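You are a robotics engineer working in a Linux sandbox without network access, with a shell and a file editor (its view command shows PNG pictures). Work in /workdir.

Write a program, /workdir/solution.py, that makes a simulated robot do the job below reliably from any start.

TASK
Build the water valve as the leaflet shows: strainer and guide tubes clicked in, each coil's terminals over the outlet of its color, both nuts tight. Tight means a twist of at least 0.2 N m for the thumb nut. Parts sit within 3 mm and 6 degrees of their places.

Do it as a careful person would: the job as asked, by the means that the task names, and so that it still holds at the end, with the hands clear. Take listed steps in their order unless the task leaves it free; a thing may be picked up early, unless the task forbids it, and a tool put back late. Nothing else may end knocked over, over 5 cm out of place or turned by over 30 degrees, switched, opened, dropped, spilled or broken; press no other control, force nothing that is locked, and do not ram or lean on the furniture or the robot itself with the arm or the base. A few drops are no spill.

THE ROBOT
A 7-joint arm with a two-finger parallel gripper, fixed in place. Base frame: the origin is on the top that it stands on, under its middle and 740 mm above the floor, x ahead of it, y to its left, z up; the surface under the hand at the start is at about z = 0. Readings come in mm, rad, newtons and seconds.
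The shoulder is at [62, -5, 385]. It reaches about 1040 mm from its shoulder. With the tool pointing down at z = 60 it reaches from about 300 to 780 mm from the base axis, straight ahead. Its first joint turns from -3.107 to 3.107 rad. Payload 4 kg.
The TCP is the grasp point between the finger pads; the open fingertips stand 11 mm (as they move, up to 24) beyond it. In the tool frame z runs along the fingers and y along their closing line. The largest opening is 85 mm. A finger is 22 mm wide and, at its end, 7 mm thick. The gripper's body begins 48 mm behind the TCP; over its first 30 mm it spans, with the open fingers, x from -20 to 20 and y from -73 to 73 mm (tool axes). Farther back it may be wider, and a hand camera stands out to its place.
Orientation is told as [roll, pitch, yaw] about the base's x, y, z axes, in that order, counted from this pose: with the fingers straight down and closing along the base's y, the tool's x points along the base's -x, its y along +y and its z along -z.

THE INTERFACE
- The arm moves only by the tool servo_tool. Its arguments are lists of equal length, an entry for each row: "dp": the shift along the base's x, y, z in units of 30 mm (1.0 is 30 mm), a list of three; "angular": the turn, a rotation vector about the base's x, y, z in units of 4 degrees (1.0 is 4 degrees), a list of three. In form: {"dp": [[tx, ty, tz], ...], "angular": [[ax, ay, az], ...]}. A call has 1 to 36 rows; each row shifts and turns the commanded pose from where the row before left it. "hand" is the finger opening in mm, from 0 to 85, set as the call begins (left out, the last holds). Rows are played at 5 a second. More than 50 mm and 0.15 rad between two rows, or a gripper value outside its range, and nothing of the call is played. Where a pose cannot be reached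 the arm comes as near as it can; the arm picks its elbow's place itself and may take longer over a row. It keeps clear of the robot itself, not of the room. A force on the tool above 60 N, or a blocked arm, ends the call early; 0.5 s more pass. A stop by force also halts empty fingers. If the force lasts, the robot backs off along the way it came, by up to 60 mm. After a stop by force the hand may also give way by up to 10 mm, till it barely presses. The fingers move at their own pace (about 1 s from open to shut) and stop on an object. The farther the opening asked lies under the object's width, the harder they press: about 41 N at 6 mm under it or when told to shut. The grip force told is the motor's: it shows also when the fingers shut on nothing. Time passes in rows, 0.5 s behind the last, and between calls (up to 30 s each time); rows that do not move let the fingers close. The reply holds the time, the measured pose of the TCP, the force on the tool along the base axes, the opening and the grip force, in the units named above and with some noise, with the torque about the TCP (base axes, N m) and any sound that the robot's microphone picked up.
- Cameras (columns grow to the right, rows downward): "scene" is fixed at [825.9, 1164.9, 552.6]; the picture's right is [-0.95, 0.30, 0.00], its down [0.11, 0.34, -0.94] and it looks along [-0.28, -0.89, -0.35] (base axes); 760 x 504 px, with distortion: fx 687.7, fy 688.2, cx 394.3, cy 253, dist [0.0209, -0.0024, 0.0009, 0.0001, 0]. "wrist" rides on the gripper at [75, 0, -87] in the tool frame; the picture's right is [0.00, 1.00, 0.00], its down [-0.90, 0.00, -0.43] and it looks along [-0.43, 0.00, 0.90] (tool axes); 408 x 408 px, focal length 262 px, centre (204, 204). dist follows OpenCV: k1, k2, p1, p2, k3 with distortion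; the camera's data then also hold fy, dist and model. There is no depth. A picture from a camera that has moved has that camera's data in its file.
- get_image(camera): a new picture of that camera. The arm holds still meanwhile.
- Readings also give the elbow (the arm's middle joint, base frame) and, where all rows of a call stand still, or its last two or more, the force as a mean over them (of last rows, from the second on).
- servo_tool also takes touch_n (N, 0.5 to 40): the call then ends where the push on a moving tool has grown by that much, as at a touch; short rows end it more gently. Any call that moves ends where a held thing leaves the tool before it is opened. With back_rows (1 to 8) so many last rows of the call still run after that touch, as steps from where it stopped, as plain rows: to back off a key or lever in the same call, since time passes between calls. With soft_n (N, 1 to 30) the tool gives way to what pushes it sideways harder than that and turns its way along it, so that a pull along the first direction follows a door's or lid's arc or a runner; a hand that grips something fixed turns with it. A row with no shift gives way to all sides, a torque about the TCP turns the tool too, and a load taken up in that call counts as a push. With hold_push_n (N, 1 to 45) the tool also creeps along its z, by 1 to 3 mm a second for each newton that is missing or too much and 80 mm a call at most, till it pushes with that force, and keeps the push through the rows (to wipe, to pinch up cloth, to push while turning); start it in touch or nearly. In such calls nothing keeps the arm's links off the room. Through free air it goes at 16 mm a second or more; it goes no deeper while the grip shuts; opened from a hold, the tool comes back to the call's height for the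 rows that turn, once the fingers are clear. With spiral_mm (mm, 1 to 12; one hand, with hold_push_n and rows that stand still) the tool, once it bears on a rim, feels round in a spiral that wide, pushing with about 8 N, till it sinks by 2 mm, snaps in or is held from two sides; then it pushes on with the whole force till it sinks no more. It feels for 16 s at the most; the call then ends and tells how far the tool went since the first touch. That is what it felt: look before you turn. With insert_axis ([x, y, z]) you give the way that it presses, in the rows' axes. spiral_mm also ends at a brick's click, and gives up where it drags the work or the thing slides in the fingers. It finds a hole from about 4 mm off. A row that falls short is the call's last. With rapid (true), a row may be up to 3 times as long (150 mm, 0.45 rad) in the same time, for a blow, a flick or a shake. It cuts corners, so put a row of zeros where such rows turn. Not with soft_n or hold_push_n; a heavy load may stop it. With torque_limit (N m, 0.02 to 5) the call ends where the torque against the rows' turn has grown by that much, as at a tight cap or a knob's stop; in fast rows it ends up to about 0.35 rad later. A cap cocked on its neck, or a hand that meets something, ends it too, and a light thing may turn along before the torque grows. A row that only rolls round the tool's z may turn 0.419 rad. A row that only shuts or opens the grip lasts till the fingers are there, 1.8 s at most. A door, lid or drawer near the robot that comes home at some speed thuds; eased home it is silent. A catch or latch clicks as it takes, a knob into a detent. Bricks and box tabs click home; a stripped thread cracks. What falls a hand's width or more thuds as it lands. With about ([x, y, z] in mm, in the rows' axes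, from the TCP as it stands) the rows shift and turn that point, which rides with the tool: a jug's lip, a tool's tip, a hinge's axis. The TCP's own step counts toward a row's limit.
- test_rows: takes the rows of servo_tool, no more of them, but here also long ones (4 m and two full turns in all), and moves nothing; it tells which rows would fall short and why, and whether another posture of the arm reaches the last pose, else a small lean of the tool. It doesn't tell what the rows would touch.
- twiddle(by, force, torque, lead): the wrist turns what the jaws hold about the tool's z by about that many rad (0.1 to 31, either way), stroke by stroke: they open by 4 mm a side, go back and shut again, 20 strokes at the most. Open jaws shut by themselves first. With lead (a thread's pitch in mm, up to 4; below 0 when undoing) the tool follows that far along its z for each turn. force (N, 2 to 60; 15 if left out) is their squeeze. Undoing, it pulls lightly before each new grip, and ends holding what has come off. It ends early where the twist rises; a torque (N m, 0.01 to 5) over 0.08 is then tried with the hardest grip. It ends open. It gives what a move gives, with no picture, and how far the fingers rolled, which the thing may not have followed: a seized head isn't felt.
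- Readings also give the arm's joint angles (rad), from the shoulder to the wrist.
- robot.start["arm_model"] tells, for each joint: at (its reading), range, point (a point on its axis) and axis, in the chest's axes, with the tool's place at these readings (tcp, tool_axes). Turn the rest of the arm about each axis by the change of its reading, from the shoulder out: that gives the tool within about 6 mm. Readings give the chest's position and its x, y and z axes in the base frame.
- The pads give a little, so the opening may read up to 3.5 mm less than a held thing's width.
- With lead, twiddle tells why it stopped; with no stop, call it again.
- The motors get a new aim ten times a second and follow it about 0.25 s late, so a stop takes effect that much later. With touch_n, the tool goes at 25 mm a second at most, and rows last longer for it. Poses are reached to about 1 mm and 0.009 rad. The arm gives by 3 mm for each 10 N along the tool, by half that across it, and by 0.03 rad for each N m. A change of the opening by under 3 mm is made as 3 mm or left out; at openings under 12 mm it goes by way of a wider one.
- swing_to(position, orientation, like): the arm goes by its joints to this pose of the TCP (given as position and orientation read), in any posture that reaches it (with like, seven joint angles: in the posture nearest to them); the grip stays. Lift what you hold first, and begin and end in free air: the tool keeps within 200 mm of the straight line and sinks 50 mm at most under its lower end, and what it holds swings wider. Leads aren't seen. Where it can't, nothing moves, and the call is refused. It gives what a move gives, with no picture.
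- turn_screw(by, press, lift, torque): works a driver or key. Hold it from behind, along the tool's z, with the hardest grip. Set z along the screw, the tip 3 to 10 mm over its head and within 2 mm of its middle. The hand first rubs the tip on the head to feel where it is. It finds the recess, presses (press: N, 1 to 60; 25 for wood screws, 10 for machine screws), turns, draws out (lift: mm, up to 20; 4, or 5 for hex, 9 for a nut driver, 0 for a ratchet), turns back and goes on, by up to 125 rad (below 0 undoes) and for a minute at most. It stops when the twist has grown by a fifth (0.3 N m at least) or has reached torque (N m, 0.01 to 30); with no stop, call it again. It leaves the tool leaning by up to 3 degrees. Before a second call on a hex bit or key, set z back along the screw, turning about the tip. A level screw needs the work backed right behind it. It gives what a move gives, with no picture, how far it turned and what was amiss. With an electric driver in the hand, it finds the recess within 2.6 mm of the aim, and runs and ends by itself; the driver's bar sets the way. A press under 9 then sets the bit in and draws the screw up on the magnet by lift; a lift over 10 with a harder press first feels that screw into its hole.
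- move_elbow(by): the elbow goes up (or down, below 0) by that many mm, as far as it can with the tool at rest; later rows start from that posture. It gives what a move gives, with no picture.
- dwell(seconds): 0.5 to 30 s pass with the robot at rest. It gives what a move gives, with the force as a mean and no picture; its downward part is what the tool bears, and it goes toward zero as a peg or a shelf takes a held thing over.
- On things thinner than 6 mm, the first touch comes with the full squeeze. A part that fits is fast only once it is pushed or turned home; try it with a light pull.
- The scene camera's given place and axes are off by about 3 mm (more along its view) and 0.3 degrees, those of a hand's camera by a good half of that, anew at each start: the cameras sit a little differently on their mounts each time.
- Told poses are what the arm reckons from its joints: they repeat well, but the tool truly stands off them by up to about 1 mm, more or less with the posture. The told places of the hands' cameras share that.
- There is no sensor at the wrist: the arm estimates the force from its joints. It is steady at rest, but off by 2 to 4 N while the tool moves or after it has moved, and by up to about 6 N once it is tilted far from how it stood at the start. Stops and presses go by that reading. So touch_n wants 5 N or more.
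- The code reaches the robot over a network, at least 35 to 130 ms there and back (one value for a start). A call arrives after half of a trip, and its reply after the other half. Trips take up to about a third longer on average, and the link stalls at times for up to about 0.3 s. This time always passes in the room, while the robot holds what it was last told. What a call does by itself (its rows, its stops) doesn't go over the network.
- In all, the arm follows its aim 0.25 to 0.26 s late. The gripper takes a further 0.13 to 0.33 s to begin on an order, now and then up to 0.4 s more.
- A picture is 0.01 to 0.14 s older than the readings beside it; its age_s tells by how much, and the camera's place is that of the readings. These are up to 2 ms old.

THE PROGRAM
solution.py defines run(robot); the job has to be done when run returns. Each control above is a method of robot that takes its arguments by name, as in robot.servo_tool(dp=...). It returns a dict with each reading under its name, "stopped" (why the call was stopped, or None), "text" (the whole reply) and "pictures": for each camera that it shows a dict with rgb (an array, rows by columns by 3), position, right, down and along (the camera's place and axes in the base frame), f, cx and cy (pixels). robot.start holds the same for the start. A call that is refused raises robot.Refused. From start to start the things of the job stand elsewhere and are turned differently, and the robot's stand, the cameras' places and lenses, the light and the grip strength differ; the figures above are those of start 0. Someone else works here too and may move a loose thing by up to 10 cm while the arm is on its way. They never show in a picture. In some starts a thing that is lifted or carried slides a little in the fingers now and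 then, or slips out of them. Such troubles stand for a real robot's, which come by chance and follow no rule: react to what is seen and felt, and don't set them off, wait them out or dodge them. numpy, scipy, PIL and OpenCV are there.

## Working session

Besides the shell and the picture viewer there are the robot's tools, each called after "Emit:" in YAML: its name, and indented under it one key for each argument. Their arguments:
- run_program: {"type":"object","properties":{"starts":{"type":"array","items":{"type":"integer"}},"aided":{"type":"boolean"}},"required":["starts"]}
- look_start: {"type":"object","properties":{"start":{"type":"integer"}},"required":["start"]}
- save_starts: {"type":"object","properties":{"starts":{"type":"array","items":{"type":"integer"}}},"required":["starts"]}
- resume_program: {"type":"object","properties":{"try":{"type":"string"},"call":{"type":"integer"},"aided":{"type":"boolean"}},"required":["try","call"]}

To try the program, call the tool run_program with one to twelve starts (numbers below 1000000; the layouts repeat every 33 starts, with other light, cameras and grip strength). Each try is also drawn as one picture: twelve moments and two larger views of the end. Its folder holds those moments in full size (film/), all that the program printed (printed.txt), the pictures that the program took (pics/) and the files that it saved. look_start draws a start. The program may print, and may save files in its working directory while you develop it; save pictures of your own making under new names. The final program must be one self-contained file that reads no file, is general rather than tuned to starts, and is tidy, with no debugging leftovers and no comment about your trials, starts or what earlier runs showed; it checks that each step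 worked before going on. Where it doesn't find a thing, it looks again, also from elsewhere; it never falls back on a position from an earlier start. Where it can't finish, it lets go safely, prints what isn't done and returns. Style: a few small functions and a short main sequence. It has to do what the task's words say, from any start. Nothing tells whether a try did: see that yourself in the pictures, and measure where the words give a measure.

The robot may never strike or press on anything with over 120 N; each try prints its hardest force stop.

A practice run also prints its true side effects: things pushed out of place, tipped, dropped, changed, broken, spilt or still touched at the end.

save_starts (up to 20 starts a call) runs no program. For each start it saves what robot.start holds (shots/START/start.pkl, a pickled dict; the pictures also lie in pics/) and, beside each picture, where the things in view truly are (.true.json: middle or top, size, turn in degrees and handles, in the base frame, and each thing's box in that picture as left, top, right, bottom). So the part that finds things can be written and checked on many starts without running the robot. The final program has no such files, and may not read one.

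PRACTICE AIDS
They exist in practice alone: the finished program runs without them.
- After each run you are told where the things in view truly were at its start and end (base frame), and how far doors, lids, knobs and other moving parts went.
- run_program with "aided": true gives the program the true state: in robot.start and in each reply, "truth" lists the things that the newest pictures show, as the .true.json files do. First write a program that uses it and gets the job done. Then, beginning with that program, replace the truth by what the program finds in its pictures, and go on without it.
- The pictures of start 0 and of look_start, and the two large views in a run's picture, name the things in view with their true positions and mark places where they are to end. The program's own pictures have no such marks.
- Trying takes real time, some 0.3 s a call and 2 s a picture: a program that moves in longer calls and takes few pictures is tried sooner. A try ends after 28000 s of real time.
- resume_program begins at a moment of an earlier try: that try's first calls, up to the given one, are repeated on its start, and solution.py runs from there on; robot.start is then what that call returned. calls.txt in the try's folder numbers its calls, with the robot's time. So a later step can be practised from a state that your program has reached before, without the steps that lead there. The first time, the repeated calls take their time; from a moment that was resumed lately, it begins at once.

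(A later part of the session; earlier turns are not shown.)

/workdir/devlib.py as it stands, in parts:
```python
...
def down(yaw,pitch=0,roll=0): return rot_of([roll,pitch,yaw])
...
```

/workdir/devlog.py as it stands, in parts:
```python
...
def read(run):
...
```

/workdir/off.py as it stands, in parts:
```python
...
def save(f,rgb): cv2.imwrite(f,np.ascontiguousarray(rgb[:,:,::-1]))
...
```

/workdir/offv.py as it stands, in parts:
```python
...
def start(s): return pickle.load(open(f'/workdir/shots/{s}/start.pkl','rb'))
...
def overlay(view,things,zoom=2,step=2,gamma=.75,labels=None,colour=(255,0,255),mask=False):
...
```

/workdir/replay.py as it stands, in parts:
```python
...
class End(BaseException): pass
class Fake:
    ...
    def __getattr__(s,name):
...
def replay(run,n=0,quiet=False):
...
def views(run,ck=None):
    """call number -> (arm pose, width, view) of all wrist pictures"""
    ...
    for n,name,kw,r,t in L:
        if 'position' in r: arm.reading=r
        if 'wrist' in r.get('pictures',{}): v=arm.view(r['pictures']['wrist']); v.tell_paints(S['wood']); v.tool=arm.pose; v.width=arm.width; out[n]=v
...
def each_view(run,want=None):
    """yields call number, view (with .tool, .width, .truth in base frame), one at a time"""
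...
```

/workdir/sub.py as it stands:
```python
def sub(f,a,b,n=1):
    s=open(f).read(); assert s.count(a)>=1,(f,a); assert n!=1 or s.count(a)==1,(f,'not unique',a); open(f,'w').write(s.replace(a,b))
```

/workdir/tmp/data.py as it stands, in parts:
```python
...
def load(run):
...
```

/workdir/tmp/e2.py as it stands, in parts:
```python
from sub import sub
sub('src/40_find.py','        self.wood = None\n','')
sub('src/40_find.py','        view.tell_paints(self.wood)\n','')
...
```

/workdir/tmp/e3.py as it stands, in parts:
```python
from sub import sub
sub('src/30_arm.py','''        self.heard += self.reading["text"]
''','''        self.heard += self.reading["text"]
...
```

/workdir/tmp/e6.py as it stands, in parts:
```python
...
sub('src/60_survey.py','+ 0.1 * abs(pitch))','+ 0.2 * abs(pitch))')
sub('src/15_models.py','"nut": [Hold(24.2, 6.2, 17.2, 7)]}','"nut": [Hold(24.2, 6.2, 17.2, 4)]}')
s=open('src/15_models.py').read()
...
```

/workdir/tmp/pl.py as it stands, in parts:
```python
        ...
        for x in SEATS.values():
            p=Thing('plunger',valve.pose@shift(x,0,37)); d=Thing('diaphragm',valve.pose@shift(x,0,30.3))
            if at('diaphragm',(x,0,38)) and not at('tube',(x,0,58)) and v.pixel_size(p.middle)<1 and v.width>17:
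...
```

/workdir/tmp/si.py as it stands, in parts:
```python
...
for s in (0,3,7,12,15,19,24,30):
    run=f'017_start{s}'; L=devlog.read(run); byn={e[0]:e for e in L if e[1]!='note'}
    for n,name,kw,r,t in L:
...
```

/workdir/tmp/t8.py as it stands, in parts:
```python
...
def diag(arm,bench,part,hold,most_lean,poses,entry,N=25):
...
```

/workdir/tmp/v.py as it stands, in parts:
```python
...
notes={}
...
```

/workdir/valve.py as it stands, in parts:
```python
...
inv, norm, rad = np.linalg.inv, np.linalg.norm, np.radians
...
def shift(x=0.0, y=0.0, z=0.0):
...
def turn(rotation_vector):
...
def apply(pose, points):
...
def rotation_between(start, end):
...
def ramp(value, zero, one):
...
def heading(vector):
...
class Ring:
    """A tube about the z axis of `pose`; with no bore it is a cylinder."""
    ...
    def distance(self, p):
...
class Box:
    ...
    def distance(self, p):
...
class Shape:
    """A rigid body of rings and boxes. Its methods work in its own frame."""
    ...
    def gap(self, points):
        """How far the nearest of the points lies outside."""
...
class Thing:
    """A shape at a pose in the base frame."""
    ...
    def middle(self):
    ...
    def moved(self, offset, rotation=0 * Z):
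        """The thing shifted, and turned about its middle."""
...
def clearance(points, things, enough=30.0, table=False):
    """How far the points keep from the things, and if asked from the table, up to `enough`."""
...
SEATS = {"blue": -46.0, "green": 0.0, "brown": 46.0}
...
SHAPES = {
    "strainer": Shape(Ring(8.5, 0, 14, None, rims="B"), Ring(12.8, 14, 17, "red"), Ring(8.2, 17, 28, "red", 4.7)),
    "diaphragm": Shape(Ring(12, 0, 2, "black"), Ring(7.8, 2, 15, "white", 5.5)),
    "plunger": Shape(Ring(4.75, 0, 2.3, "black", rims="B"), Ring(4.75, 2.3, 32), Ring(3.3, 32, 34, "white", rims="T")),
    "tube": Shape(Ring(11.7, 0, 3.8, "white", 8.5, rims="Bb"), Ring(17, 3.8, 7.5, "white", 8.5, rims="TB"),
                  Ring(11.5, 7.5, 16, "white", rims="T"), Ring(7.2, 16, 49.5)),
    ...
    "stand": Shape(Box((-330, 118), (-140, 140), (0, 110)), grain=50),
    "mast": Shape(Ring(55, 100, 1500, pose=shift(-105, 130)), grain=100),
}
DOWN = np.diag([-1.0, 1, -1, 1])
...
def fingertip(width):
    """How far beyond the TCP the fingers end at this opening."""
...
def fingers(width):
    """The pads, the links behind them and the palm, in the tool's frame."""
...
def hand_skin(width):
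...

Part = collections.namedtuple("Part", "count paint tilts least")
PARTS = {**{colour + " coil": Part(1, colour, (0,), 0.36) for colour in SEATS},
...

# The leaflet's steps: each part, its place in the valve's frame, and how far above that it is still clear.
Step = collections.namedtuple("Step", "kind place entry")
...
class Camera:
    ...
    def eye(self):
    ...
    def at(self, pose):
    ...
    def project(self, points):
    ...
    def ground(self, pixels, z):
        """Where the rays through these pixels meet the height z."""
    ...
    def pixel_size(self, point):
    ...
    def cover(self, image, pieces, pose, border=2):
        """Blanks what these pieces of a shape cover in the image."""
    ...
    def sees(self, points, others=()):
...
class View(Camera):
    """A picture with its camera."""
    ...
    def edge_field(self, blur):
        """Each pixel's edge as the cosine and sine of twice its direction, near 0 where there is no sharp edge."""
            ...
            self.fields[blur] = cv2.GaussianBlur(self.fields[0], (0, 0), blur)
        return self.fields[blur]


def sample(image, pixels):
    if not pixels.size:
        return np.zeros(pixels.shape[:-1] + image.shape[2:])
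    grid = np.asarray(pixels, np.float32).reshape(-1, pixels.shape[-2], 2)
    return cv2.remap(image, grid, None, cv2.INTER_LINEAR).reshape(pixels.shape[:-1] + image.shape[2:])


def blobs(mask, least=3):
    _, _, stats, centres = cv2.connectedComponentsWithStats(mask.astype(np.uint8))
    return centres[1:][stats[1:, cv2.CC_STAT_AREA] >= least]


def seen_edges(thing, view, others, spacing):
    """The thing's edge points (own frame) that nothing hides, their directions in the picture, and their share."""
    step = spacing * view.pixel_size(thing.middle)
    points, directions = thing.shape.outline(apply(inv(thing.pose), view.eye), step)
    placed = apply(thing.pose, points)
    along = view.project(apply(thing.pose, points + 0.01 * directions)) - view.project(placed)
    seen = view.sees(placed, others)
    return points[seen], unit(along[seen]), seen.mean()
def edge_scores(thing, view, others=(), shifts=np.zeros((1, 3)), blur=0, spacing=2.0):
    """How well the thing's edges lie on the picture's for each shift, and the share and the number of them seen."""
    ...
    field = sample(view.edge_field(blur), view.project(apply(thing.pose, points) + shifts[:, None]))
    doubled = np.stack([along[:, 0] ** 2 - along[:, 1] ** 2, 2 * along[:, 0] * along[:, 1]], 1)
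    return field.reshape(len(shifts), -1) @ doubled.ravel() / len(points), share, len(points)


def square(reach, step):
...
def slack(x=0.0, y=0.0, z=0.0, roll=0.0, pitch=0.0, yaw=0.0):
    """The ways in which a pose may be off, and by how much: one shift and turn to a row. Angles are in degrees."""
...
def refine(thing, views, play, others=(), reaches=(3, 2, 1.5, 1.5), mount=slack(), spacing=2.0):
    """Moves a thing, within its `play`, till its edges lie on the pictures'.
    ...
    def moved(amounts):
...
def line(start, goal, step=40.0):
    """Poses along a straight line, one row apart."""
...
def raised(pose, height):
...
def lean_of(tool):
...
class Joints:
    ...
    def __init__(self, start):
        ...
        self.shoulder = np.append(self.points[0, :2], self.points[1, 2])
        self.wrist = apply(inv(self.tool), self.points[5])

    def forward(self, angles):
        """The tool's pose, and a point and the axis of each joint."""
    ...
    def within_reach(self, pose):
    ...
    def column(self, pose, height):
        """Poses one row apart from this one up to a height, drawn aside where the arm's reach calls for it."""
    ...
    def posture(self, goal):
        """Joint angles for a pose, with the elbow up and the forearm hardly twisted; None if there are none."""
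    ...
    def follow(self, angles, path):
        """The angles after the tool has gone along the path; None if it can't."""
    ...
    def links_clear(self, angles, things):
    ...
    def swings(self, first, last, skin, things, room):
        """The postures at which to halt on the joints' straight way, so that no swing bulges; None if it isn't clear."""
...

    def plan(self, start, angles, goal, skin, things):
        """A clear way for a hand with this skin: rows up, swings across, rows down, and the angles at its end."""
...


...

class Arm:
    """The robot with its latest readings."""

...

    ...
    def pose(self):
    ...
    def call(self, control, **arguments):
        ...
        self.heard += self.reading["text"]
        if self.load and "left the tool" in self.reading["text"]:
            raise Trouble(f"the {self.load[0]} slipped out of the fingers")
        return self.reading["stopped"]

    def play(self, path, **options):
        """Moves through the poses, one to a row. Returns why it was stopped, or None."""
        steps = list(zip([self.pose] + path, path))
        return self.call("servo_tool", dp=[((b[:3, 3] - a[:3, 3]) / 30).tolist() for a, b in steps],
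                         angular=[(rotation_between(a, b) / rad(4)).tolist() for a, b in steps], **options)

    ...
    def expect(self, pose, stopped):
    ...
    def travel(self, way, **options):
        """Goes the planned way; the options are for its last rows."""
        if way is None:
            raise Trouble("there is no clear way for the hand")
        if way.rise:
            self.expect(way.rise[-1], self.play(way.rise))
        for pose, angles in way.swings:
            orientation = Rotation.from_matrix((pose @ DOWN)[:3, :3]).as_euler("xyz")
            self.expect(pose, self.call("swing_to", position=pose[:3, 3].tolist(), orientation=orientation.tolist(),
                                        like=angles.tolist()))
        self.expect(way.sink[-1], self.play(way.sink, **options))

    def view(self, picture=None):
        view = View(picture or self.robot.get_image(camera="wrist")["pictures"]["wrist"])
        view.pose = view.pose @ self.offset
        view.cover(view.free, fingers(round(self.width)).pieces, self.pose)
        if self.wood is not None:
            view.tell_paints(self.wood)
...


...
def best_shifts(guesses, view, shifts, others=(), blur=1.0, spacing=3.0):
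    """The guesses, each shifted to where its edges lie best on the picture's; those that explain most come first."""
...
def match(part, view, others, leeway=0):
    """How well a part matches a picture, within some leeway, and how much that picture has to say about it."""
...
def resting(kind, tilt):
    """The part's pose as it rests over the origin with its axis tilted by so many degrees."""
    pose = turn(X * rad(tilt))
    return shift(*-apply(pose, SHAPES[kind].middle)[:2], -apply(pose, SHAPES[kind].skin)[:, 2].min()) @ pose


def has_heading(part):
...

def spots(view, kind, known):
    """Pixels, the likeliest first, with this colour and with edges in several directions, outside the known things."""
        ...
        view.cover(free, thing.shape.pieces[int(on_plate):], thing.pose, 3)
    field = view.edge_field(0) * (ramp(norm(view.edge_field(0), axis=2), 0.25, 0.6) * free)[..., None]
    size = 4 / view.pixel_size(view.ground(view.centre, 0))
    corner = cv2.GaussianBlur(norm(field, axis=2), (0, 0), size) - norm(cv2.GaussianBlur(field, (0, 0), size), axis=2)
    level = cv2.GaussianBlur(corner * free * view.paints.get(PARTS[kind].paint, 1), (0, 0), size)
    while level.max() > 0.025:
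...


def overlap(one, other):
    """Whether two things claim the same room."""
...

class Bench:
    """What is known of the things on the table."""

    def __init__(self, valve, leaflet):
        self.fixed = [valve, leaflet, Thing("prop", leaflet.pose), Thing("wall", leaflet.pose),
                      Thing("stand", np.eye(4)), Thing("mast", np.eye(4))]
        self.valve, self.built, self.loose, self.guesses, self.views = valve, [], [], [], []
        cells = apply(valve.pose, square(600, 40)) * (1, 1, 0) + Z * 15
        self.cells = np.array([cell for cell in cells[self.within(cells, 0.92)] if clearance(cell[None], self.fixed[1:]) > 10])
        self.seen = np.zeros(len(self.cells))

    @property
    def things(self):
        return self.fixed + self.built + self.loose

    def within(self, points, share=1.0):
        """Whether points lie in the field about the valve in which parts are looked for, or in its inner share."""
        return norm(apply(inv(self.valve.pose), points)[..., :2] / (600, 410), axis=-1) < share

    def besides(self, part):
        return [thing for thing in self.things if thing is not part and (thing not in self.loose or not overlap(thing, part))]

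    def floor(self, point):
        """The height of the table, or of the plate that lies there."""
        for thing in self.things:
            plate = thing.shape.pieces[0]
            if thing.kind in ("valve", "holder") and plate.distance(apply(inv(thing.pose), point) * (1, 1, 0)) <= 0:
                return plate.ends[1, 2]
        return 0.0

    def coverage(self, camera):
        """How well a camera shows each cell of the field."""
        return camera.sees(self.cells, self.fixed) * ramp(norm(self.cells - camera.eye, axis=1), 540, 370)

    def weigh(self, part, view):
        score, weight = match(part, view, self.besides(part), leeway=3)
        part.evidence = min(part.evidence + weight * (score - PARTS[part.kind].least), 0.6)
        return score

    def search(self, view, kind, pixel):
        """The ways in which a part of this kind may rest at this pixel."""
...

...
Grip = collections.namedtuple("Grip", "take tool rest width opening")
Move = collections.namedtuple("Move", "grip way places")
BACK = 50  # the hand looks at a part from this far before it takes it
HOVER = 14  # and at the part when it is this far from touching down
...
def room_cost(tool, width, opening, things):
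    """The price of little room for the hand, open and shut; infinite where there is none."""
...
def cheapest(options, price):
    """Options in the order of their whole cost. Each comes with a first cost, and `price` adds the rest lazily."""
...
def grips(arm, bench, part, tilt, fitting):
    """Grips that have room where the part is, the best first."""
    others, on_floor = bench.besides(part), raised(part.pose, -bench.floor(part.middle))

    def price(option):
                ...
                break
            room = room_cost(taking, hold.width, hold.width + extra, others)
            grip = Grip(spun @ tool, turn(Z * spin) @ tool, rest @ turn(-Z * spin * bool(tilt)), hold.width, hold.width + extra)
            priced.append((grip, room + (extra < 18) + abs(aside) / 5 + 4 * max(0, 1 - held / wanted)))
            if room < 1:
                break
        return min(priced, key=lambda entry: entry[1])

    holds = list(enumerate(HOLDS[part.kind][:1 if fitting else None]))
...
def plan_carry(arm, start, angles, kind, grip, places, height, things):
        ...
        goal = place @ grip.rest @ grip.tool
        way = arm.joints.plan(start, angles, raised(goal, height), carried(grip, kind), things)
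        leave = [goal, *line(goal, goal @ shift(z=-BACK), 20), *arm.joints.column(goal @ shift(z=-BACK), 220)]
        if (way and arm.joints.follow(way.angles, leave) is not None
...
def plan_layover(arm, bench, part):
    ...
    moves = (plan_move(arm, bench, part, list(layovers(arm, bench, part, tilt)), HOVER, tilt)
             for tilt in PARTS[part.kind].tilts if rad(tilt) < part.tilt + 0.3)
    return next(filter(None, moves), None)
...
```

```bash
cd /workdir; export PYTHONPATH=$PYTHONPATH:tmp; cat > tmp/sq.py <<'E'
from replay import *
from c2 import notes
import itertools
for s in (0,3,19,30):
    run=f'017_start{s}'; N=notes(run); want={n:k['things'][0] for n,ks in N.items() for k in ks if k['tag']=='show' and k['things'][0][0]=='diaphragm'}
    for n,v in each_view(run,set(want)):
        p=Thing(*want[n]); c=min((np.array(t['centre']) for t in v.truth if 'diaph' in t['name']),key=lambda c:norm(c-p.middle)); p=p.moved(c-p.middle)
        fr=shift(*p.middle)@turn(rotation_between(np.eye(4),v.tool)); sl=np.array([(x,y,z) for x in np.arange(-2,2.1,.33) for y in (-.6,-.3,0,.3,.6) for z in (-1,0,1)]); best=[]
        for sx,sy,sz in itertools.product((1,1.07,1.14,1.21,1.3),np.arange(.55,1.01,.05),(1,1.1,1.2)):
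            g=Thing('diaphragm',fr@np.diag([sx,sy,sz,1])@inv(fr)@p.pose); sc=edge_scores(g,v,[],sl@v.tool[:3,:3].T)[0]; best.append((sc.max(),sx,sy,sz,sl[sc.argmax()]))
        b=max(best,key=lambda e:e[0]); print(s,n,'w/15.6=%.2f'%(v.width/15.6),'score %.2f sx %.2f sy %.2f sz %.1f'%b[:4],b[4],'| sx=1: %.2f'%max(e[0] for e in best if e[1]==1 and e[3]==1))
E
python tmp/sq.py; grep -v '^ \|^Trace' runs/017_start15/dev.txt | grep -B4 -A3 "did not close" | cut -c1-140;  python tmp/v.py 017_start15 99 3; cp tmp/a.png tmp/a1.png; python tmp/v.py 017_start7 154,164 3; python -c "
import cv2,numpy as np
cv2.imwrite('tmp/a.png',np.hstack([cv2.imread('tmp/a1.png'),cv2.imread('tmp/a.png')]))"
```

```text
0 68 w/15.6=0.67 score 0.63 sx 1.00 sy 0.65 sz 1.0 [-0.02 -0.3  -1.  ] | sx=1: 0.63
0 85 w/15.6=0.65 score 0.60 sx 1.00 sy 0.70 sz 1.0 [-0.68 -0.3   1.  ] | sx=1: 0.60
0 102 w/15.6=0.65 score 0.58 sx 1.00 sy 0.65 sz 1.0 [-1.34  0.    1.  ] | sx=1: 0.58
3 59 w/15.6=0.64 score 0.57 sx 1.00 sy 0.65 sz 1.1 [-1.01 -0.3   1.  ] | sx=1: 0.55
3 76 w/15.6=0.54 score 0.55 sx 1.00 sy 0.55 sz 1.0 [-0.68 -0.3   1.  ] | sx=1: 0.55
3 93 w/15.6=0.54 score 0.54 sx 1.00 sy 0.60 sz 1.0 [-1.01  0.3   1.  ] | sx=1: 0.54
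19 81 w/15.6=0.62 score 0.55 sx 1.30 sy 1.00 sz 1.1 [1.96 0.6  1.  ] | sx=1: 0.48
19 97 w/15.6=0.63 score 0.56 sx 1.30 sy 1.00 sz 1.2 [1.96 0.   1.  ] | sx=1: 0.45
19 113 w/15.6=0.66 score 0.58 sx 1.30 sy 1.00 sz 1.2 [1.96 0.6  1.  ] | sx=1: 0.48
30 57 w/15.6=0.71 score 0.49 sx 1.00 sy 0.60 sz 1.0 [-1.67  0.    1.  ] | sx=1: 0.49
30 61 w/15.6=0.71 score 0.63 sx 1.00 sy 0.65 sz 1.0 [-1.01 -0.3   1.  ] | sx=1: 0.63
30 75 w/15.6=0.68 score 0.52 sx 1.00 sy 0.70 sz 1.0 [-0.68 -0.3   1.  ] | sx=1: 0.52
30 131 w/15.6=0.68 score 0.53 sx 1.00 sy 0.60 sz 1.0 [-0.02 -0.6   1.  ] | sx=1: 0.53
[94 206s] relocate diaphragm[456.  39.  38.] t0 -> [ 0.3  0.3 -0. ] [0. 0. 0.] score 0.88
[95 207s] === STEP diaphragm (46.0, 0, 30.3)
[95 207s] plan diaphragm[843. 171.   8.] t0 fit 1s lean 15/15 w16/34 tcp[-5. -1. 34.]
[99 214s] relocate diaphragm[843. 171.   8.] t0 -> [ 0.4 -0.4 -0. ] [0. 0. 0.] score 0.96
[104 222s] PRINT the fingers did not close on the diaphragm
[105 222s] plan diaphragm[907. 186.   8.] t0 fit 1s lean 30/30 w16/34 tcp[-6. -2. 34.]
[108 227s] relocate diaphragm[907. 186.   8.] t0 -> [-0.  -0.2 -0. ] [0. 0. 0.] score 0.97
[111 234s] took diaphragm w 11.2 f 5.4 off [ 1.7 -0.1 -0.7]
```

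View /workdir/tmp/a.png

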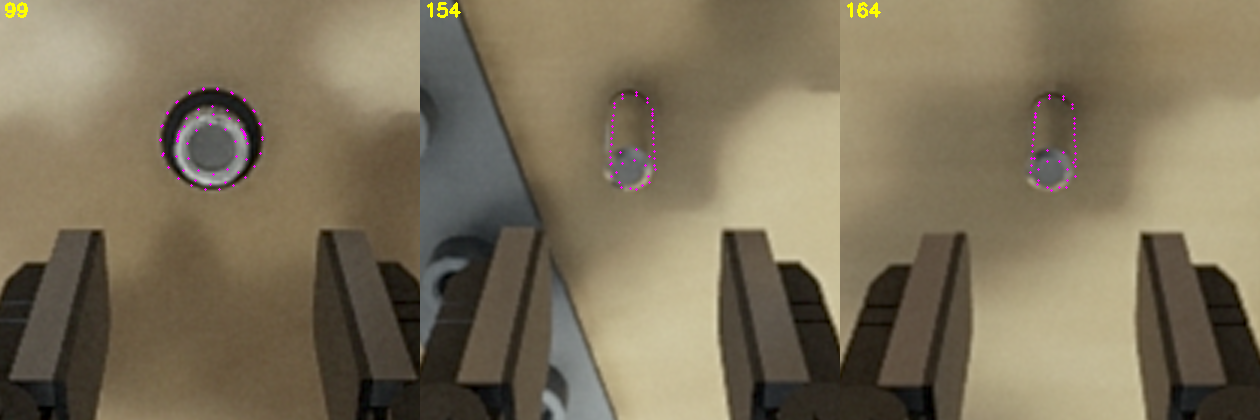

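```bash
cd /workdir; export PYTHONPATH=$PYTHONPATH:tmp; python tmp/v.py 017_start19 81,97,113 4 x; python -c "
import cv2
a=cv2.imread('tmp/a.png'); cv2.imwrite('tmp/a.png',cv2.resize(a,None,fx=.7,fy=.7,interpolation=cv2.INTER_AREA))"; grep "sight dia" runs/017_start19/dev.txt
```

```text
[81 173s] sight diaphragm moved(tool axes) [-1.8  0.   0.1] [ 0.  -0.2 -0. ] w 9.7 score 0.30
[97 193s] sight diaphragm moved(tool axes) [-1.8  0.   0. ] [-0. -0.  0.] w 9.9 score 0.29
[113 214s] sight diaphragm moved(tool axes) [-1.6  0.   0. ] [ 0.  0. -0.] w 10.3 score 0.37
```

View /workdir/tmp/a.png

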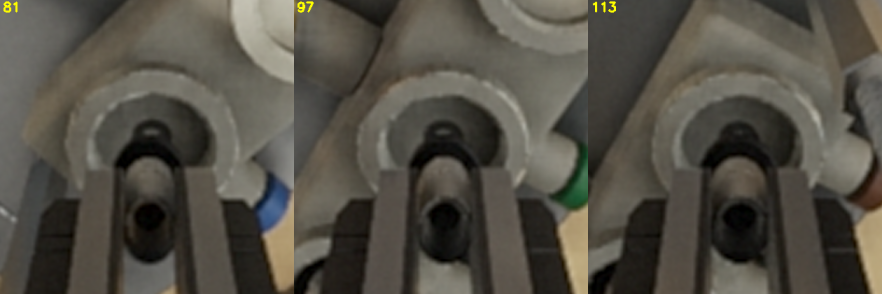

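```bash
cd /workdir; export PYTHONPATH=$PYTHONPATH:tmp; cat > tmp/rf.py <<'E'
from replay import *
import glob
np.set_printoptions(precision=2)
def show(R,arm):
    def swing(**kw):
        if R.L.get(R.n+1,[0])[0]=='swing_to': return Fake.__getattr__(R,'swing_to')(**kw)
        J=arm.joints; a,b=arm.angles,np.array(kw['like']); print('from',a,arm.pose[:3,3].round(),'to',b,np.round(kw['position']),'lean',np.degrees(lean_of(J.forward(b)[0])).round())
        th=[Thing('stand',np.eye(4)),Thing('mast',np.eye(4))]
        for q in np.linspace(a,b,7):
            P,pts,_=J.forward(q); links=np.vstack([np.linspace(pts[1],pts[3],12),np.linspace(pts[3],pts[5],9)])
            print(P[:3,3].round(),'elbow',pts[3].round(),'wrist',pts[5].round(),[round(clearance(x,[t],200)) for x in (apply(P,hand_skin(85)),links) for t in th])
        raise End()
    R.swing_to=swing
R,arm,b=replay('017_start2',0,True); show(R,arm)
try: b=M.set_up(arm); M.survey(arm,b,lambda g:all_found(b,g))
except End as e: print(e)
n=int(sorted(glob.glob('runs/017_start24/ck_*'))[-1][-8:-4]); R,arm,b=replay('017_start24',n,True); show(R,arm)
try: M.do_step(arm,b,STEPS[len(b.built)])
except End as e: print(e)
E
python tmp/rf.py
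```

```text
from [-0.19  0.24  0.01  2.28 -0.    0.63 -1.5 ] [337. -56. 230.] to [ 1.58  0.4  -0.    1.97  0.    0.78 -1.5 ] [ 56. 383. 240.] lean 0.0
[337. -56. 230.] elbow [156. -24. 794.] wrist [338. -56. 539.] [197, 200, 200, 134]
[359.  29. 232.] elbow [169.   6. 791.] wrist [359.  30. 541.] [200, 200, 200, 136]
[353. 122. 234.] elbow [173.  42. 788.] wrist [353. 122. 543.] [200, 200, 200, 137]
[317. 213. 235.] elbow [164.  80. 785.] wrist [317. 213. 545.] [196, 200, 200, 137]
[253. 293. 237.] elbow [142. 115. 781.] wrist [253. 293. 547.] [189, 200, 200, 137]
[163. 352. 239.] elbow [108. 144. 777.] wrist [163. 352. 548.] [200, 200, 200, 131]
[ 56. 383. 240.] elbow [ 64. 162. 773.] wrist [ 56. 383. 549.] [200, 155, 200, 113]

from [-0.09  0.29  0.04  1.73 -0.02  1.13 -0.64] [459. -43. 340.] to [1.81 0.38 0.08 1.82 0.34 1.47 0.97] [118. 279. 340.] lean 36.0
[459. -43. 340.] elbow [181. -16. 788.] wrist [462. -46. 650.] [200, 200, 200, 135]
[432.  59. 332.] elbow [186.  24. 786.] wrist [458.  80. 639.] [200, 200, 200, 136]
[383. 142. 327.] elbow [177.  65. 784.] wrist [416. 199. 629.] [200, 200, 200, 137]
[322. 204. 325.] elbow [155. 103. 782.] wrist [339. 299. 619.] [200, 200, 200, 138]
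[254. 246. 327.] elbow [121. 132. 780.] wrist [234. 371. 610.] [200, 200, 200, 135]
[185. 270. 332.] elbow [ 77. 150. 778.] wrist [112. 407. 600.] [200, 170, 200, 120]
[118. 279. 340.] elbow [ 28. 154. 775.] wrist [-15. 404. 590.] [200, 112, 200, 72]
```

```bash
cd /workdir; export PYTHONPATH=$PYTHONPATH:tmp; cat > tmp/q1.py <<'E'
from replay import *
import glob,json
np.set_printoptions(precision=2)
Q=[]
for d in glob.glob('runs/01[4-7]_*')+glob.glob('runs/008*'):
    for n,name,kw,r,t in devlog.read(d[5:]):
        if name=='swing_to': Q.append(np.r_[r['joint angles'],r['elbow']])
Q=np.array(Q); o=np.argsort(Q[:,0]); print(len(Q)); print(Q[o[:3]]); print(Q[o[-6:]])
A=[]
for s in range(33):
    T=json.load(open(glob.glob(f'shots/{s}/pics/*scene.true.json')[0])); T=T if isinstance(T,list) else T.get('things',T)
    for t in T:
        if 'centre' in t and 'leaf' not in t['name']: c=t['centre']; A.append((round(np.degrees(np.arctan2(c[1],c[0]))),round(np.hypot(*c[:2])),s,t['name']))
A.sort(); print(A[:4],A[-8:]); print(sorted(A,key=lambda a:a[1])[:6])
E
python tmp/q1.py; python -c "
import cv2,glob
cv2.imwrite('tmp/a.png',cv2.imread('runs/017_start24/film/'+sorted(__import__('os').listdir('runs/017_start24/film'))[-1]))"
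```

```text
Traceback (most recent call last):
  File "/workdir/tmp/q1.py", line 6, in <module>
    for n,name,kw,r,t in devlog.read(d[5:]):
                         ~~~~~~~~~~~^^^^^^^
  File "/workdir/devlog.py", line 19, in read
    f=open((glob.glob(f'/workdir/runs/{run}/log.pkl')+glob.glob(f'/workdir/runs/{run}*/log.pkl'))[0],'rb'); out=[]
           ~~~~~~~~~~~~~~~~~~~~~~~~~~~~~~~~~~~~~~~~~~~~~~~~~~~~~~~~~~~~~~~~~~~~~~~~~~~~~~~~~~~~~~^^^
IndexError: list index out of range
```

View /workdir/tmp/a.png

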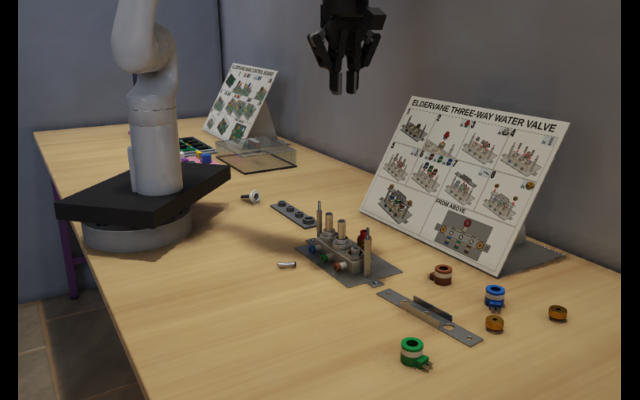

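```bash
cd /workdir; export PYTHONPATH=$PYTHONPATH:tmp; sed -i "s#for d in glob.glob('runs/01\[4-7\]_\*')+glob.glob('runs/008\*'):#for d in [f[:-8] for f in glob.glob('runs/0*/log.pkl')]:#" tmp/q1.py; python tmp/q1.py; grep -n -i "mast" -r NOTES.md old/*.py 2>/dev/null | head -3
```

```text
1126
[[  -2.22    1.37   -1.07    2.48    0.01   -0.04    1.83 -195.1  -322.8   474.1 ]
 [  -2.      0.99   -1.37    2.29    0.17   -0.13    0.99  -96.   -313.1   619.9 ]
 [  -1.92    1.02   -1.29    2.36    0.38   -0.34    0.82  -70.   -329.9   611.9 ]]
[[  1.63   0.92   1.05   2.4    0.31   0.25   1.2   48.9  338.   635.  ]
 [  1.67   1.05   0.89   2.08   0.32   0.3    1.2   29.9  366.8  588.1 ]
 [  1.68   0.81   1.23   2.07  -0.07  -0.08  -0.83  37.2  308.   671.  ]
 [  1.68   1.06   0.89   2.07   0.31   0.3    1.21  29.2  368.   586.1 ]
 [  1.69   0.96   0.83   2.43  -0.81  -0.7   -0.5   25.9  347.   621.  ]
 [  1.7    0.97   0.83   2.43  -0.81  -0.7   -0.51  24.   349.   617.9 ]]
[(-125, 267, 14, 'thumb nut'), (-105, 340, 23, 'blue coil'), (-105, 419, 23, 'thumb nut'), (-104, 471, 6, 'brown coil')] [(72, 708, 12, 'diaphragm'), (72, 797, 32, 'diaphragm'), (73, 543, 32, 'diaphragm'), (75, 639, 2, 'diaphragm'), (76, 631, 12, 'valve plunger'), (79, 553, 2, 'guide tube'), (80, 595, 32, 'inlet strainer'), (88, 578, 32, 'valve plunger')]
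[(-2, 160, 28, 'guide tube'), (-21, 179, 24, 'valve plunger'), (-33, 180, 9, 'thumb nut'), (-8, 186, 1, 'brown coil'), (-19, 197, 22, 'blue coil'), (17, 197, 21, 'valve plunger')]
```

```bash
cd /workdir; export PYTHONPATH=$PYTHONPATH:tmp; cat >> tmp/q1.py <<'E'
d=norm(Q[:,7:9]-(-105,130),axis=1); print(Q[np.argsort(d)[:6]],np.sort(d)[:6])
ims=[]
for s in (2,24):
    p=pickle.load(open(f'shots/{s}/start.pkl','rb'))['pictures']['scene']; v=View(p); ims.append(overlay(v,[Thing('mast',np.eye(4)),Thing('stand',np.eye(4))],zoom=.8,step=5))
off.save('tmp/a.png',np.hstack([i[:400,:600] for i in ims]))
E
python tmp/q1.py | tail -6
```

```text
[[  1.46   0.38  -0.02   2.     0.02   0.77  -1.52  82.   152.9  776.  ]
 [  1.44   0.41   0.09   2.46   1.09   0.9    0.35  88.   165.   770.8 ]
 [  1.33   0.24  -0.06   2.21   0.03   0.69   0.48  89.1   97.   792.8 ]
 [  1.33   0.26  -0.04   2.19   0.01   0.69   0.49  91.   103.9  791.  ]
 [  1.31   0.14  -0.03   2.37   0.01   0.64   0.5   80.1   52.8  802.1 ]
 [  1.27   0.21   0.01   2.26   0.     0.67   0.5   90.8   84.   796.2 ]] [188.4  196.15 196.89 197.73 200.55 201.13]
```

View /workdir/tmp/a.png

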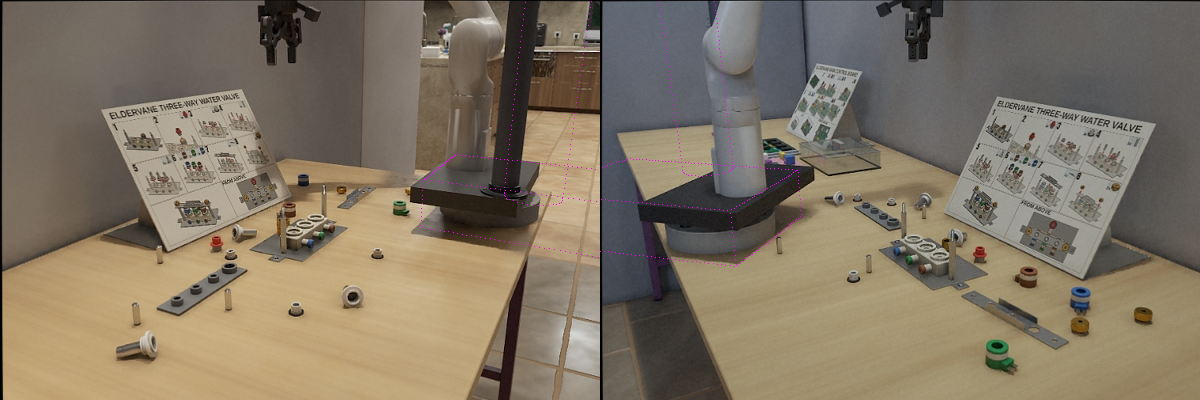

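```bash
cd /workdir; cp -r src old/src_017
cat > tmp/e1.py <<'E'
from sub import sub
f='src/15_models.py'
sub(f,'''"mast": Shape(Ring(55, 100, 1500, pose=shift(-105, 130)), grain=100),''',
'''"mast": Shape(*[Ring(radius, low, 1500, pose=shift(-105, 130)) for radius, low in ((55, 100), (130, 720))], grain=100),''')
s=open(f).read(); a=s.index('Part = collections'); b=s.index("# The leaflet's steps")
s=s[:a]+'''# `least` is the match in a picture that speaks for a part. `tilts` are those of its axis at which it can rest, in degrees:
# upright, on its side, and others. Only the first `usual` ones are looked for as long as no such part has fallen.
Part = collections.namedtuple("Part", "count paint least tilts usual")
PARTS = {**{colour + " coil": Part(1, colour, 0.36, (0, 90, 180), 1) for colour in SEATS},
         "strainer": Part(1, "red", 0.36, (0, 110, 73, 180), 2), "nut": Part(2, "brass", 0.36, (0, 90, 45, 180), 1),
         "tube": Part(3, "white", 0.33, (0, 103, 36, 180), 2), "yoke": Part(1, "white", 0.45, (0,), 1),
         "holder": Part(1, "white", 0.45, (0,), 1), "diaphragm": Part(3, "white", 0.5, (0, 108, 180), 1),
         "plunger": Part(3, None, 0.38, (0, 90), 2)}

# Where the pads may take a part: its width there, the stretch of its axis that is so wide, and the height that the
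# pads must stay above. A part goes into the valve by its first hold.
Hold = collections.namedtuple("Hold", "width low high above", defaults=[-99])
HOLDS = {**{colour + " coil": [Hold(30, 0, 27.5, 15), Hold(30, 0, 27.5)] for colour in SEATS},
         "strainer": [Hold(16.4, 17, 28, 18.5), Hold(25.6, 14, 17)],
         "diaphragm": [Hold(15.6, 2, 15, 8), Hold(15.6, 2, 15, 3.5), Hold(24, 0, 2)],
         "plunger": [Hold(9.5, 0, 32, 20), Hold(9.5, 0, 32, 26.5), Hold(9.5, 0, 32)],
         "tube": [Hold(14.4, 16, 49.5, 18), Hold(34, 3.8, 7.5)],
         "yoke": [Hold(29.4, 0, 14, 3), Hold(29.4, 0, 14)], "nut": [Hold(24.2, 6.2, 17.2, 4), Hold(24.2, 6.2, 17.2)]}

'''+s[b:]
open(f,'w').write(s)

f='src/20_vision.py'
sub(f,'''        return self.fields[blur]

''','''        return self.fields[blur]

    def without(self, things):
        """The view with the edges of these things taken out of its edge field."""
        field, expected = self.edge_field(0), np.zeros_like(self.edge_field(0))
        for thing in things:
            if self.sees(thing.skin[::20]).any():
                points, along, _ = seen_edges(thing, self, [other for other in things if other is not thing], 1.5)
                pixels = self.project(apply(thing.pose, points)).round().astype(int)
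                for near in itertools.product((-1, 0, 1), repeat=2):
                    columns, rows = np.clip(pixels + near, 0, np.array(field.shape[1::-1]) - 1).T
                    expected[rows, columns] = doubled(along)
        rest = self.at(self.pose)
        rest.fields = {0: field - expected * np.maximum((field * expected).sum(2, keepdims=True), 0)}
        return rest


def doubled(along):
    """The cosine and sine of twice the angle of these directions."""
    return np.stack([along[:, 0] ** 2 - along[:, 1] ** 2, 2 * along[:, 0] * along[:, 1]], 1)

''')
sub(f,'''    doubled = np.stack([along[:, 0] ** 2 - along[:, 1] ** 2, 2 * along[:, 0] * along[:, 1]], 1)
    return field.reshape(len(shifts), -1) @ doubled.ravel()''','''    return field.reshape(len(shifts), -1) @ doubled(along).ravel()''')

f='src/30_arm.py'
sub(f,'''        self.wrist = apply(inv(self.tool), self.points[5])
''','''        self.wrist = apply(inv(self.tool), self.points[5])
        self.barred = []
''')
s=open(f).read(); a=s.index('    def plan(self, start, angles, goal'); b=s.index('class Arm:')
s=s[:a]+'''    def is_barred(self, goal):
        """Whether the arm has already failed to get to such a pose."""
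        return any(norm(goal[:3, 3] - pose[:3, 3]) < 15 and norm(rotation_between(goal, pose)) < 0.15 for pose in self.barred)

    def plan(self, start, angles, goal, skin, things):
        """A clear way for a hand with this skin: rows up, swings across and rows down. None if there is none."""
        for height in () if self.is_barred(goal) else (0, 110, 150, 200, 260, 340):
            rise = self.column(start, height) if height > start[2, 3] else []
            over, *sink = *self.column(goal, max(height, goal[2, 3] + 10))[::-1], goal
            up = rise[-1] if rise else start
            room = min(clearance(apply(pose, skin), things, 26, table=True) for pose in (up, over)) - 2
            first, last = (self.follow(angles, rise), self.posture(over)) if room > 10 else (None, None)
            end = self.follow(last, sink)
            if (first is not None and end is not None and self.links_clear(end, things)
                    and all(clearance(apply(pose, skin), things) > 0 for pose in rise + sink)):
                halts = self.swings(first, last, skin, things, room)
                if halts is not None:
                    return Way(rise, [(self.forward(halt)[0], halt) for halt in halts[:-1]] + [(over, last)], sink, end)
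        return None

    def glide(self, start, angles, goal, skin, things):
        """A way of gentle rows alone that is no higher than the things under it call for. None if there is none."""
        last = None if self.is_barred(goal) else self.posture(goal)
        if last is None:
            return None
        count = int(max(norm(goal[:3, 3] - start[:3, 3]) / 22, abs(last - angles).max() / 0.1)) + 1
        track = [start, *(self.forward(between)[0] for between in np.linspace(angles, last, count + 1)[1:-1]), goal]
        needs = []
        for pose in track:
            points = apply(pose, skin)
            least = max(CARRY_HEIGHT - points[:, 2].min(), 0 if pose is start or pose is goal else -np.inf)
            lifts = (lift for lift in least + np.arange(0, 170, 8) if clearance(points + Z * lift, things, 13) > 12)
            needs.append(pose[2, 3] + next(lifts, np.inf))
            if needs[-1] == np.inf:
                return None
        rows_apart = np.maximum(abs(np.subtract.outer(range(count + 1), range(count + 1))) - 1, 0)
        heights = (np.array(needs) - 15 * rows_apart).max(1)
        stations = [start, *(raised(pose, height - pose[2, 3]) for pose, height in zip(track, heights)), goal]
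        path = [pose for one, other in itertools.pairwise(stations) for pose in line(one, other, 28)]
        end = self.follow(angles, path)
        if end is None or abs(end - last).max() > 0.7 or not self.links_clear(end, things):
            return None
        return Way([], [], path, end)


# Rows up, swings to poses with their postures, the remaining rows, and the joint angles at the end.
Way = collections.namedtuple("Way", "rise swings rows angles")
CARRY_HEIGHT = 38  # above all loose parts


'''+s[b:]
open(f,'w').write(s)
sub(f,'''    def play(self, path, **options):
        """Moves through the poses, one to a row. Returns why it was stopped, or None."""
        steps = list(zip([self.pose] + path, path))
''','''    def play(self, path, start=None, **options):
        """Moves through the poses, one to a row, as from `start` or else from where it is. Gives why it was stopped."""
        steps = list(zip([self.pose if start is None else start, *path], path))
''')
s=open(f).read(); a=s.index('        if way.rise:\n'); b=s.index('    def view(self, picture')
s=s[:a]+'''        if way.rise:
            self.expect(way.rise[-1], self.play(way.rise))
        self.joints.barred.append(way.rows[-1])
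        for pose, angles in way.swings:
            orientation = Rotation.from_matrix((pose @ DOWN)[:3, :3]).as_euler("xyz")
            self.expect(pose, self.call("swing_to", position=pose[:3, 3].tolist(), orientation=orientation.tolist(),
                                        like=angles.tolist()))
        for first in range(0, len(way.rows), 36):
            rows = way.rows[first:first + 36]
            self.expect(rows[-1], self.play(rows, **options))
        self.joints.barred.pop()

'''+s[b:]
open(f,'w').write(s)
sub(f,'''        """Goes the planned way; the options are for its last rows."""''','''        """Goes the planned way; the options are for its last rows. A goal that is not reached stays barred."""''')
sub(f,'''        if self.load and "left the tool" in self.reading["text"]:
''','''        if self.load and "left the tool" in self.reading["text"]:
            self.joints.barred.clear()
''')

f='src/40_find.py'
sub(f,'''    pose = turn(X * rad(tilt))
    return shift(*-apply(pose, SHAPES[kind].middle)[:2], -apply(pose, SHAPES[kind].skin)[:, 2].min()) @ pose
''','''    pose = turn(X * rad(tilt))
    lowest = apply(pose @ turn(Z * np.pi), SHAPES[kind].skin)[:, 2].min()
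    return shift(*-apply(pose, SHAPES[kind].middle)[:2], -lowest) @ pose
''')
s=open(f).read(); a=s.index('def spots('); b=s.index('    field = view.edge_field(0) * (ramp')
s=s[:a]+'''def spots(view, kind, known, fallen):
    """Pixels, the likeliest first, with this colour and with edges in several directions, outside the known things."""
    free = view.free.copy()
    for thing in known:
        on_plate = thing.kind in ("valve", "holder") and SHAPES[kind].size < 25
        view.cover(free, thing.shape.pieces[int(on_plate):], thing.pose, 3)
    paints = {paint for paint, _ in SHAPES[kind].paints} if fallen and PARTS[kind].paint else {PARTS[kind].paint}
    colour = functools.reduce(np.maximum, (view.paints.get(paint, 1) for paint in paints))
'''+s[b:]
s=s.replace("corner * free * view.paints.get(PARTS[kind].paint, 1)","corner * free * colour")
a=s.index('class Bench:')
s=s[:a]+'''class Bench:
    """What is known of the things on the table."""

    def __init__(self, valve, leaflet):
        self.valve, self.built, self.tight, self.loose = valve, {}, set(), []
        self.room = [leaflet, Thing("prop", leaflet.pose), Thing("wall", leaflet.pose),
                     Thing("stand", np.eye(4)), Thing("mast", np.eye(4))]
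        self.guesses, self.views, self.fallen = [], [], set()
        # The field is watched in wide cells on the table and in small ones on the valve, which want a closer look.
        wide = apply(valve.pose, square(600, 40)) * (1, 1, 0) + Z * 15
        wide = np.array([cell for cell in wide[self.within(wide, 0.92)] if clearance(cell[None], self.room) > 10])
        small = apply(valve.pose, [(x, y, 0) for x in range(-108, 109, 18) for y in range(-54, 73, 18)])
        self.cells = np.vstack([wide, small + np.outer(self.floor(small) + 5, Z)])
        self.near = np.repeat([370, 240], [len(wide), len(small)])
        self.unseen = np.repeat([1, 0.25], [len(wide), len(small)])

    @property
    def assembly(self):
        return [self.valve, *self.built.values()]

    @property
    def things(self):
        return self.assembly + self.room + self.loose

    def within(self, points, share=1.0):
        """Whether points lie in the field about the valve in which parts are looked for, or in its inner share."""
        return norm(apply(inv(self.valve.pose), points)[..., :2] / (600, 410), axis=-1) < share

    def besides(self, part):
        return [thing for thing in self.things if thing is not part and (thing not in self.loose or not overlap(thing, part))]

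    def floor(self, points):
        """The height of the table, the valve or the holder under each of the points."""
        heights = np.zeros(len(points))
        for thing in self.assembly + [part for part in self.loose if part.kind == "holder"]:
            for piece in thing.shape.pieces:
                pose = thing.pose @ piece.pose
                z = apply(pose, piece.hull)[:, 2]
                over = piece.distance(apply(inv(pose), points * (1, 1, 0) + Z * z.mean())) <= 0
                heights = np.maximum(heights, over * z.max())
        return heights

    def coverage(self, camera):
        """How well a camera shows each cell of the field."""
        seen = camera.sees(self.cells, self.assembly + self.room)
        return seen * ramp(norm(self.cells - camera.eye, axis=1) / self.near, 1.45, 1)

    def weigh(self, part, view):
        score, weight = match(part, view, self.besides(part), leeway=3)
        part.evidence = min(part.evidence + weight * (score - PARTS[part.kind].least), 0.6)
        return score

    def rests(self, view, kind, pixel):
        """The ways in which a part of this kind may rest at this pixel, but for its heading."""
        spec, heights = PARTS[kind], np.arange(0, 100 if kind in self.fallen else 5, 1.5)
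        for tilt in spec.tilts[:None if kind in self.fallen else spec.usual]:
            rolls = range(60, 301, 40) if tilt == 90 and "coil" in kind else [0]
            parts = [Thing(kind, resting(kind, tilt) @ turn(Z * roll)) for roll in rad(rolls)]
            under = self.floor(view.ground(pixel, heights[:, None] + parts[0].middle[2])) * (kind != "holder")
            for floor in set(under[abs(under - heights) < 1].round()) or [0]:
                yield [part.moved((*view.ground(pixel, part.middle[2] + floor)[:2], floor)) for part in parts], floor

    def search(self, view, kind, pixel):
        """The best match near this pixel for each way in which a part of this kind may rest."""
        for parts, floor in self.rests(view, kind, pixel):
            size, others = view.pixel_size(parts[0].middle), self.assembly if kind in self.fallen else ()
            others = [thing for thing in others if norm(thing.middle - parts[0].middle) < thing.shape.size + 30]
            if SHAPES[kind].size > 50:
                shifts = np.array([(x, y, 0) for x in np.arange(-96, 97, 4) for y in np.arange(-21, 22, 3)])
                guesses = [parts[0].moved(0, Z * yaw) for yaw in rad(np.arange(0, 180 if kind == "yoke" else 360, 4))]
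                guesses = best_shifts(guesses, view, shifts, blur=1.5, spacing=7)[:3]
                guesses = best_shifts(guesses, view, square(3, size))
            else:
                yaws = rad(np.arange(0, 360 if has_heading(parts[0]) else 1, 15))
                guesses = [part.moved(0, Z * yaw) for part in parts for yaw in yaws]
                guesses = best_shifts(guesses, view, square(16, max(1.7 * size, 1.5)))
            for guess in guesses[:1]:
                step = (self.floor(guess.middle[None])[0] - floor) * (kind != "holder")
                guess = guess.moved(Z * step * (abs(step) < 5))
                yield refine(guess, [view], slack(4, 4, yaw=8 * has_heading(guess)), others)[0]

    def choose(self):
        """Keeps the guesses that explain most and leave each other room."""
        self.guesses = [guess for guess in self.guesses if guess.evidence > -0.3]
        self.loose = []
        for guess in sorted(self.guesses, key=lambda guess: -guess.evidence * guess.shape.size):
            if guess.evidence > 0.01 and not any(overlap(guess, part) for part in self.loose):
                self.loose.append(guess)

    def missing(self, kind, evidence=0.2):
        return (PARTS[kind].count - sum(step.kind == kind for step in self.built)
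                - sum(part.kind == kind and part.evidence > evidence for part in self.loose))

    def take_in(self, view):
        """Weighs what is known against a new picture, and looks for further parts in it."""
        view = view.without(self.assembly)
        self.views = self.views[-12:] + [view]
        self.unseen *= 0.2 ** self.coverage(view)
        scores = {guess: self.weigh(guess, view) for guess in self.guesses}
        self.choose()
        for kind in PARTS:
            fallen = kind in self.fallen
            known = [part for part in self.loose if part.evidence > 0.2 or scores.get(part, 1) > PARTS[part.kind].least + 0.1]
            known = [part for part in known if part.kind != "holder"] if fallen else known + self.assembly
            for pixel in itertools.islice(spots(view, kind, known + self.room, fallen), 12 * (self.missing(kind) > 0)):
                place, fresh = view.ground(pixel, 12), [p for p in self.loose if p.kind == kind and p not in scores]
                if view.pixel_size(place) < 2 and self.within(place, 1 + 0.3 * fallen) and clearance(place[None], fresh, 20) > 15:
                    for part in self.search(view, kind, pixel):
                        self.consider(part, view)

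    def consider(self, part, view):
        score, weight = match(part, view, self.besides(part))
        if weight and score > PARTS[part.kind].least - 0.04 and not any(overlap(part, t) for t in self.assembly + self.room):
            for earlier in self.views:
                self.weigh(part, earlier)
            self.guesses.append(part)
            self.choose()

    def forget(self, part):
        """Drops a part that leaves its place, and the pictures that show it there."""
        self.guesses = [guess for guess in self.guesses if guess is not part and not overlap(guess, part)]
        self.views = []
        self.choose()

    def lose(self, part):
        """Notes that a part is to be looked for about the place where it was."""
        self.forget(part)
        self.unseen += 3 * np.exp(-(norm((self.cells - part.middle)[:, :2], axis=1) / 130) ** 2)

    def add(self, part):
        part.evidence = 0.3
        self.guesses.append(part)
        self.choose()
'''
open(f,'w').write(s)

f='src/50_grips.py'
sub(f,'''raised(part.pose, -bench.floor(part.middle))''','''raised(part.pose, -part.skin[:, 2].min())''')
sub(f,'''            room = room_cost(taking, hold.width, hold.width + extra, others)
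            grip = Grip(spun @ tool, turn(Z * spin) @ tool, rest @ turn(-Z * spin * bool(tilt)), hold.width, hold.width + extra)
''','''            grip = Grip(spun @ tool, turn(Z * spin) @ tool, rest @ turn(-Z * spin * bool(tilt)), hold.width, hold.width + extra)
            if (part.shape.gap(apply(grip.take, fingers(round(hold.width) + 3).skin)) < 0.2
                    or apply(grip.rest, part.shape.skin)[:, 2].min() < -0.6):
                break
            room = room_cost(taking, hold.width, hold.width + extra, others)
''')
sub(f,'''        way = arm.joints.plan(start, angles, raised(goal, height), carried(grip, kind), things)
''','''        ways = (plan(start, angles, raised(goal, height), carried(grip, kind), things)
                for plan in (arm.joints.glide, arm.joints.plan))
        way = next(filter(None, ways), None)
''')
sub(f,'''for tilt in PARTS[part.kind].tilts if rad(tilt)''','''for tilt in PARTS[part.kind].tilts[:2] if rad(tilt)''')
open(f,'a').write('''

def pulls(bench, part):
    """Shifts that slide a part into the open or toward the arm's easy reach, each with a cost."""
    others, skin = bench.besides(part), part.skin[::3] + Z * 1.5
    tightest = min(clearance(skin, others), 0) - 1
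    for angle in rad(range(0, 360, 15)):
        way = np.array([np.cos(angle), np.sin(angle), 0])
        for length in range(5, 61, 5):
            if clearance(skin + way * length, others) < tightest:
                break
            end = (part.middle + way * length) * (1, 1, 0) + Z * 35
            if length % 20 == 0:
                yield way * length, length / 80 - clearance(end[None], others, 32) / 4 + max(abs(norm(end) - 530) - 200, 0) / 15


def plan_drag(arm, bench, part):
    """Where to set the shut fingertips on a part that no grip gets at, and how to pull it from there; or None."""
    others, top = bench.besides(part), part.skin[part.skin[:, 2] > part.skin[:, 2].max() - 1].mean(0)

    def price(option):
        tool, pull = option
        poses = [shift(*pull * t - Z * 2) @ tool for t in np.linspace(0, 1, 7)]
        poses += [pose @ shift(z=-back) for pose in (poses[0], poses[-1]) for back in (15, 30, BACK)]
        cost = 0
        for pose in poses:
            cost = max(cost, room_cost(pose, 0, 0, others) if arm.joints.within_reach(pose) else np.inf)
            if cost == np.inf or apply(pose, hand_skin(0))[:, 2].min() < 1:
                return None, np.inf
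        return option, cost

    tips = [(0, 0), (0, -7), (0, 7), (20, 9), (-20, -9), (40, 10), (-40, -10)]
    tools = [shift(*top) @ turn(Z * rad(spin)) @ turn(Y * rad(lean)) @ DOWN @ shift(-x, 0, -fingertip(0))
             for spin in range(0, 360, 30) for lean, x in tips]
    costs = [3 * lean_of(tool) + norm(np.cross(top - tool[:3, 3], tool[:3, 2])) / 7 + way_cost(arm, arm.pose, tool) for tool in tools]
    options = [((tool, pull), cost + extra) for pull, extra in pulls(bench, part) for tool, cost in zip(tools, costs)]
    for tool, pull in itertools.islice(cheapest(options, price), 20):
        way = arm.plan(tool @ shift(z=-BACK), hand_skin(arm.width), bench.things)
        if way:
            return Drag(tool, pull, way)
    return None
''')
sub(f,'''BACK = 50  #''','''Drag = collections.namedtuple("Drag", "tool pull way")
BACK = 50  #''')
E
python tmp/e1.py && python - <<'E'
import numpy as np,sys
sys.path.insert(0,'/workdir')
from valve import *
# which end of the fingertip is lowest for a lean about Y
T=turn(Y*rad(20))@DOWN
print([(x,apply(T,[x,0,24.])[2].round(1)) for x in (-9,9)], fingertip(0))
E
```

```text
[(-9, np.float64(-25.6)), (9, np.float64(-19.5))] 23.883330883073555
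```

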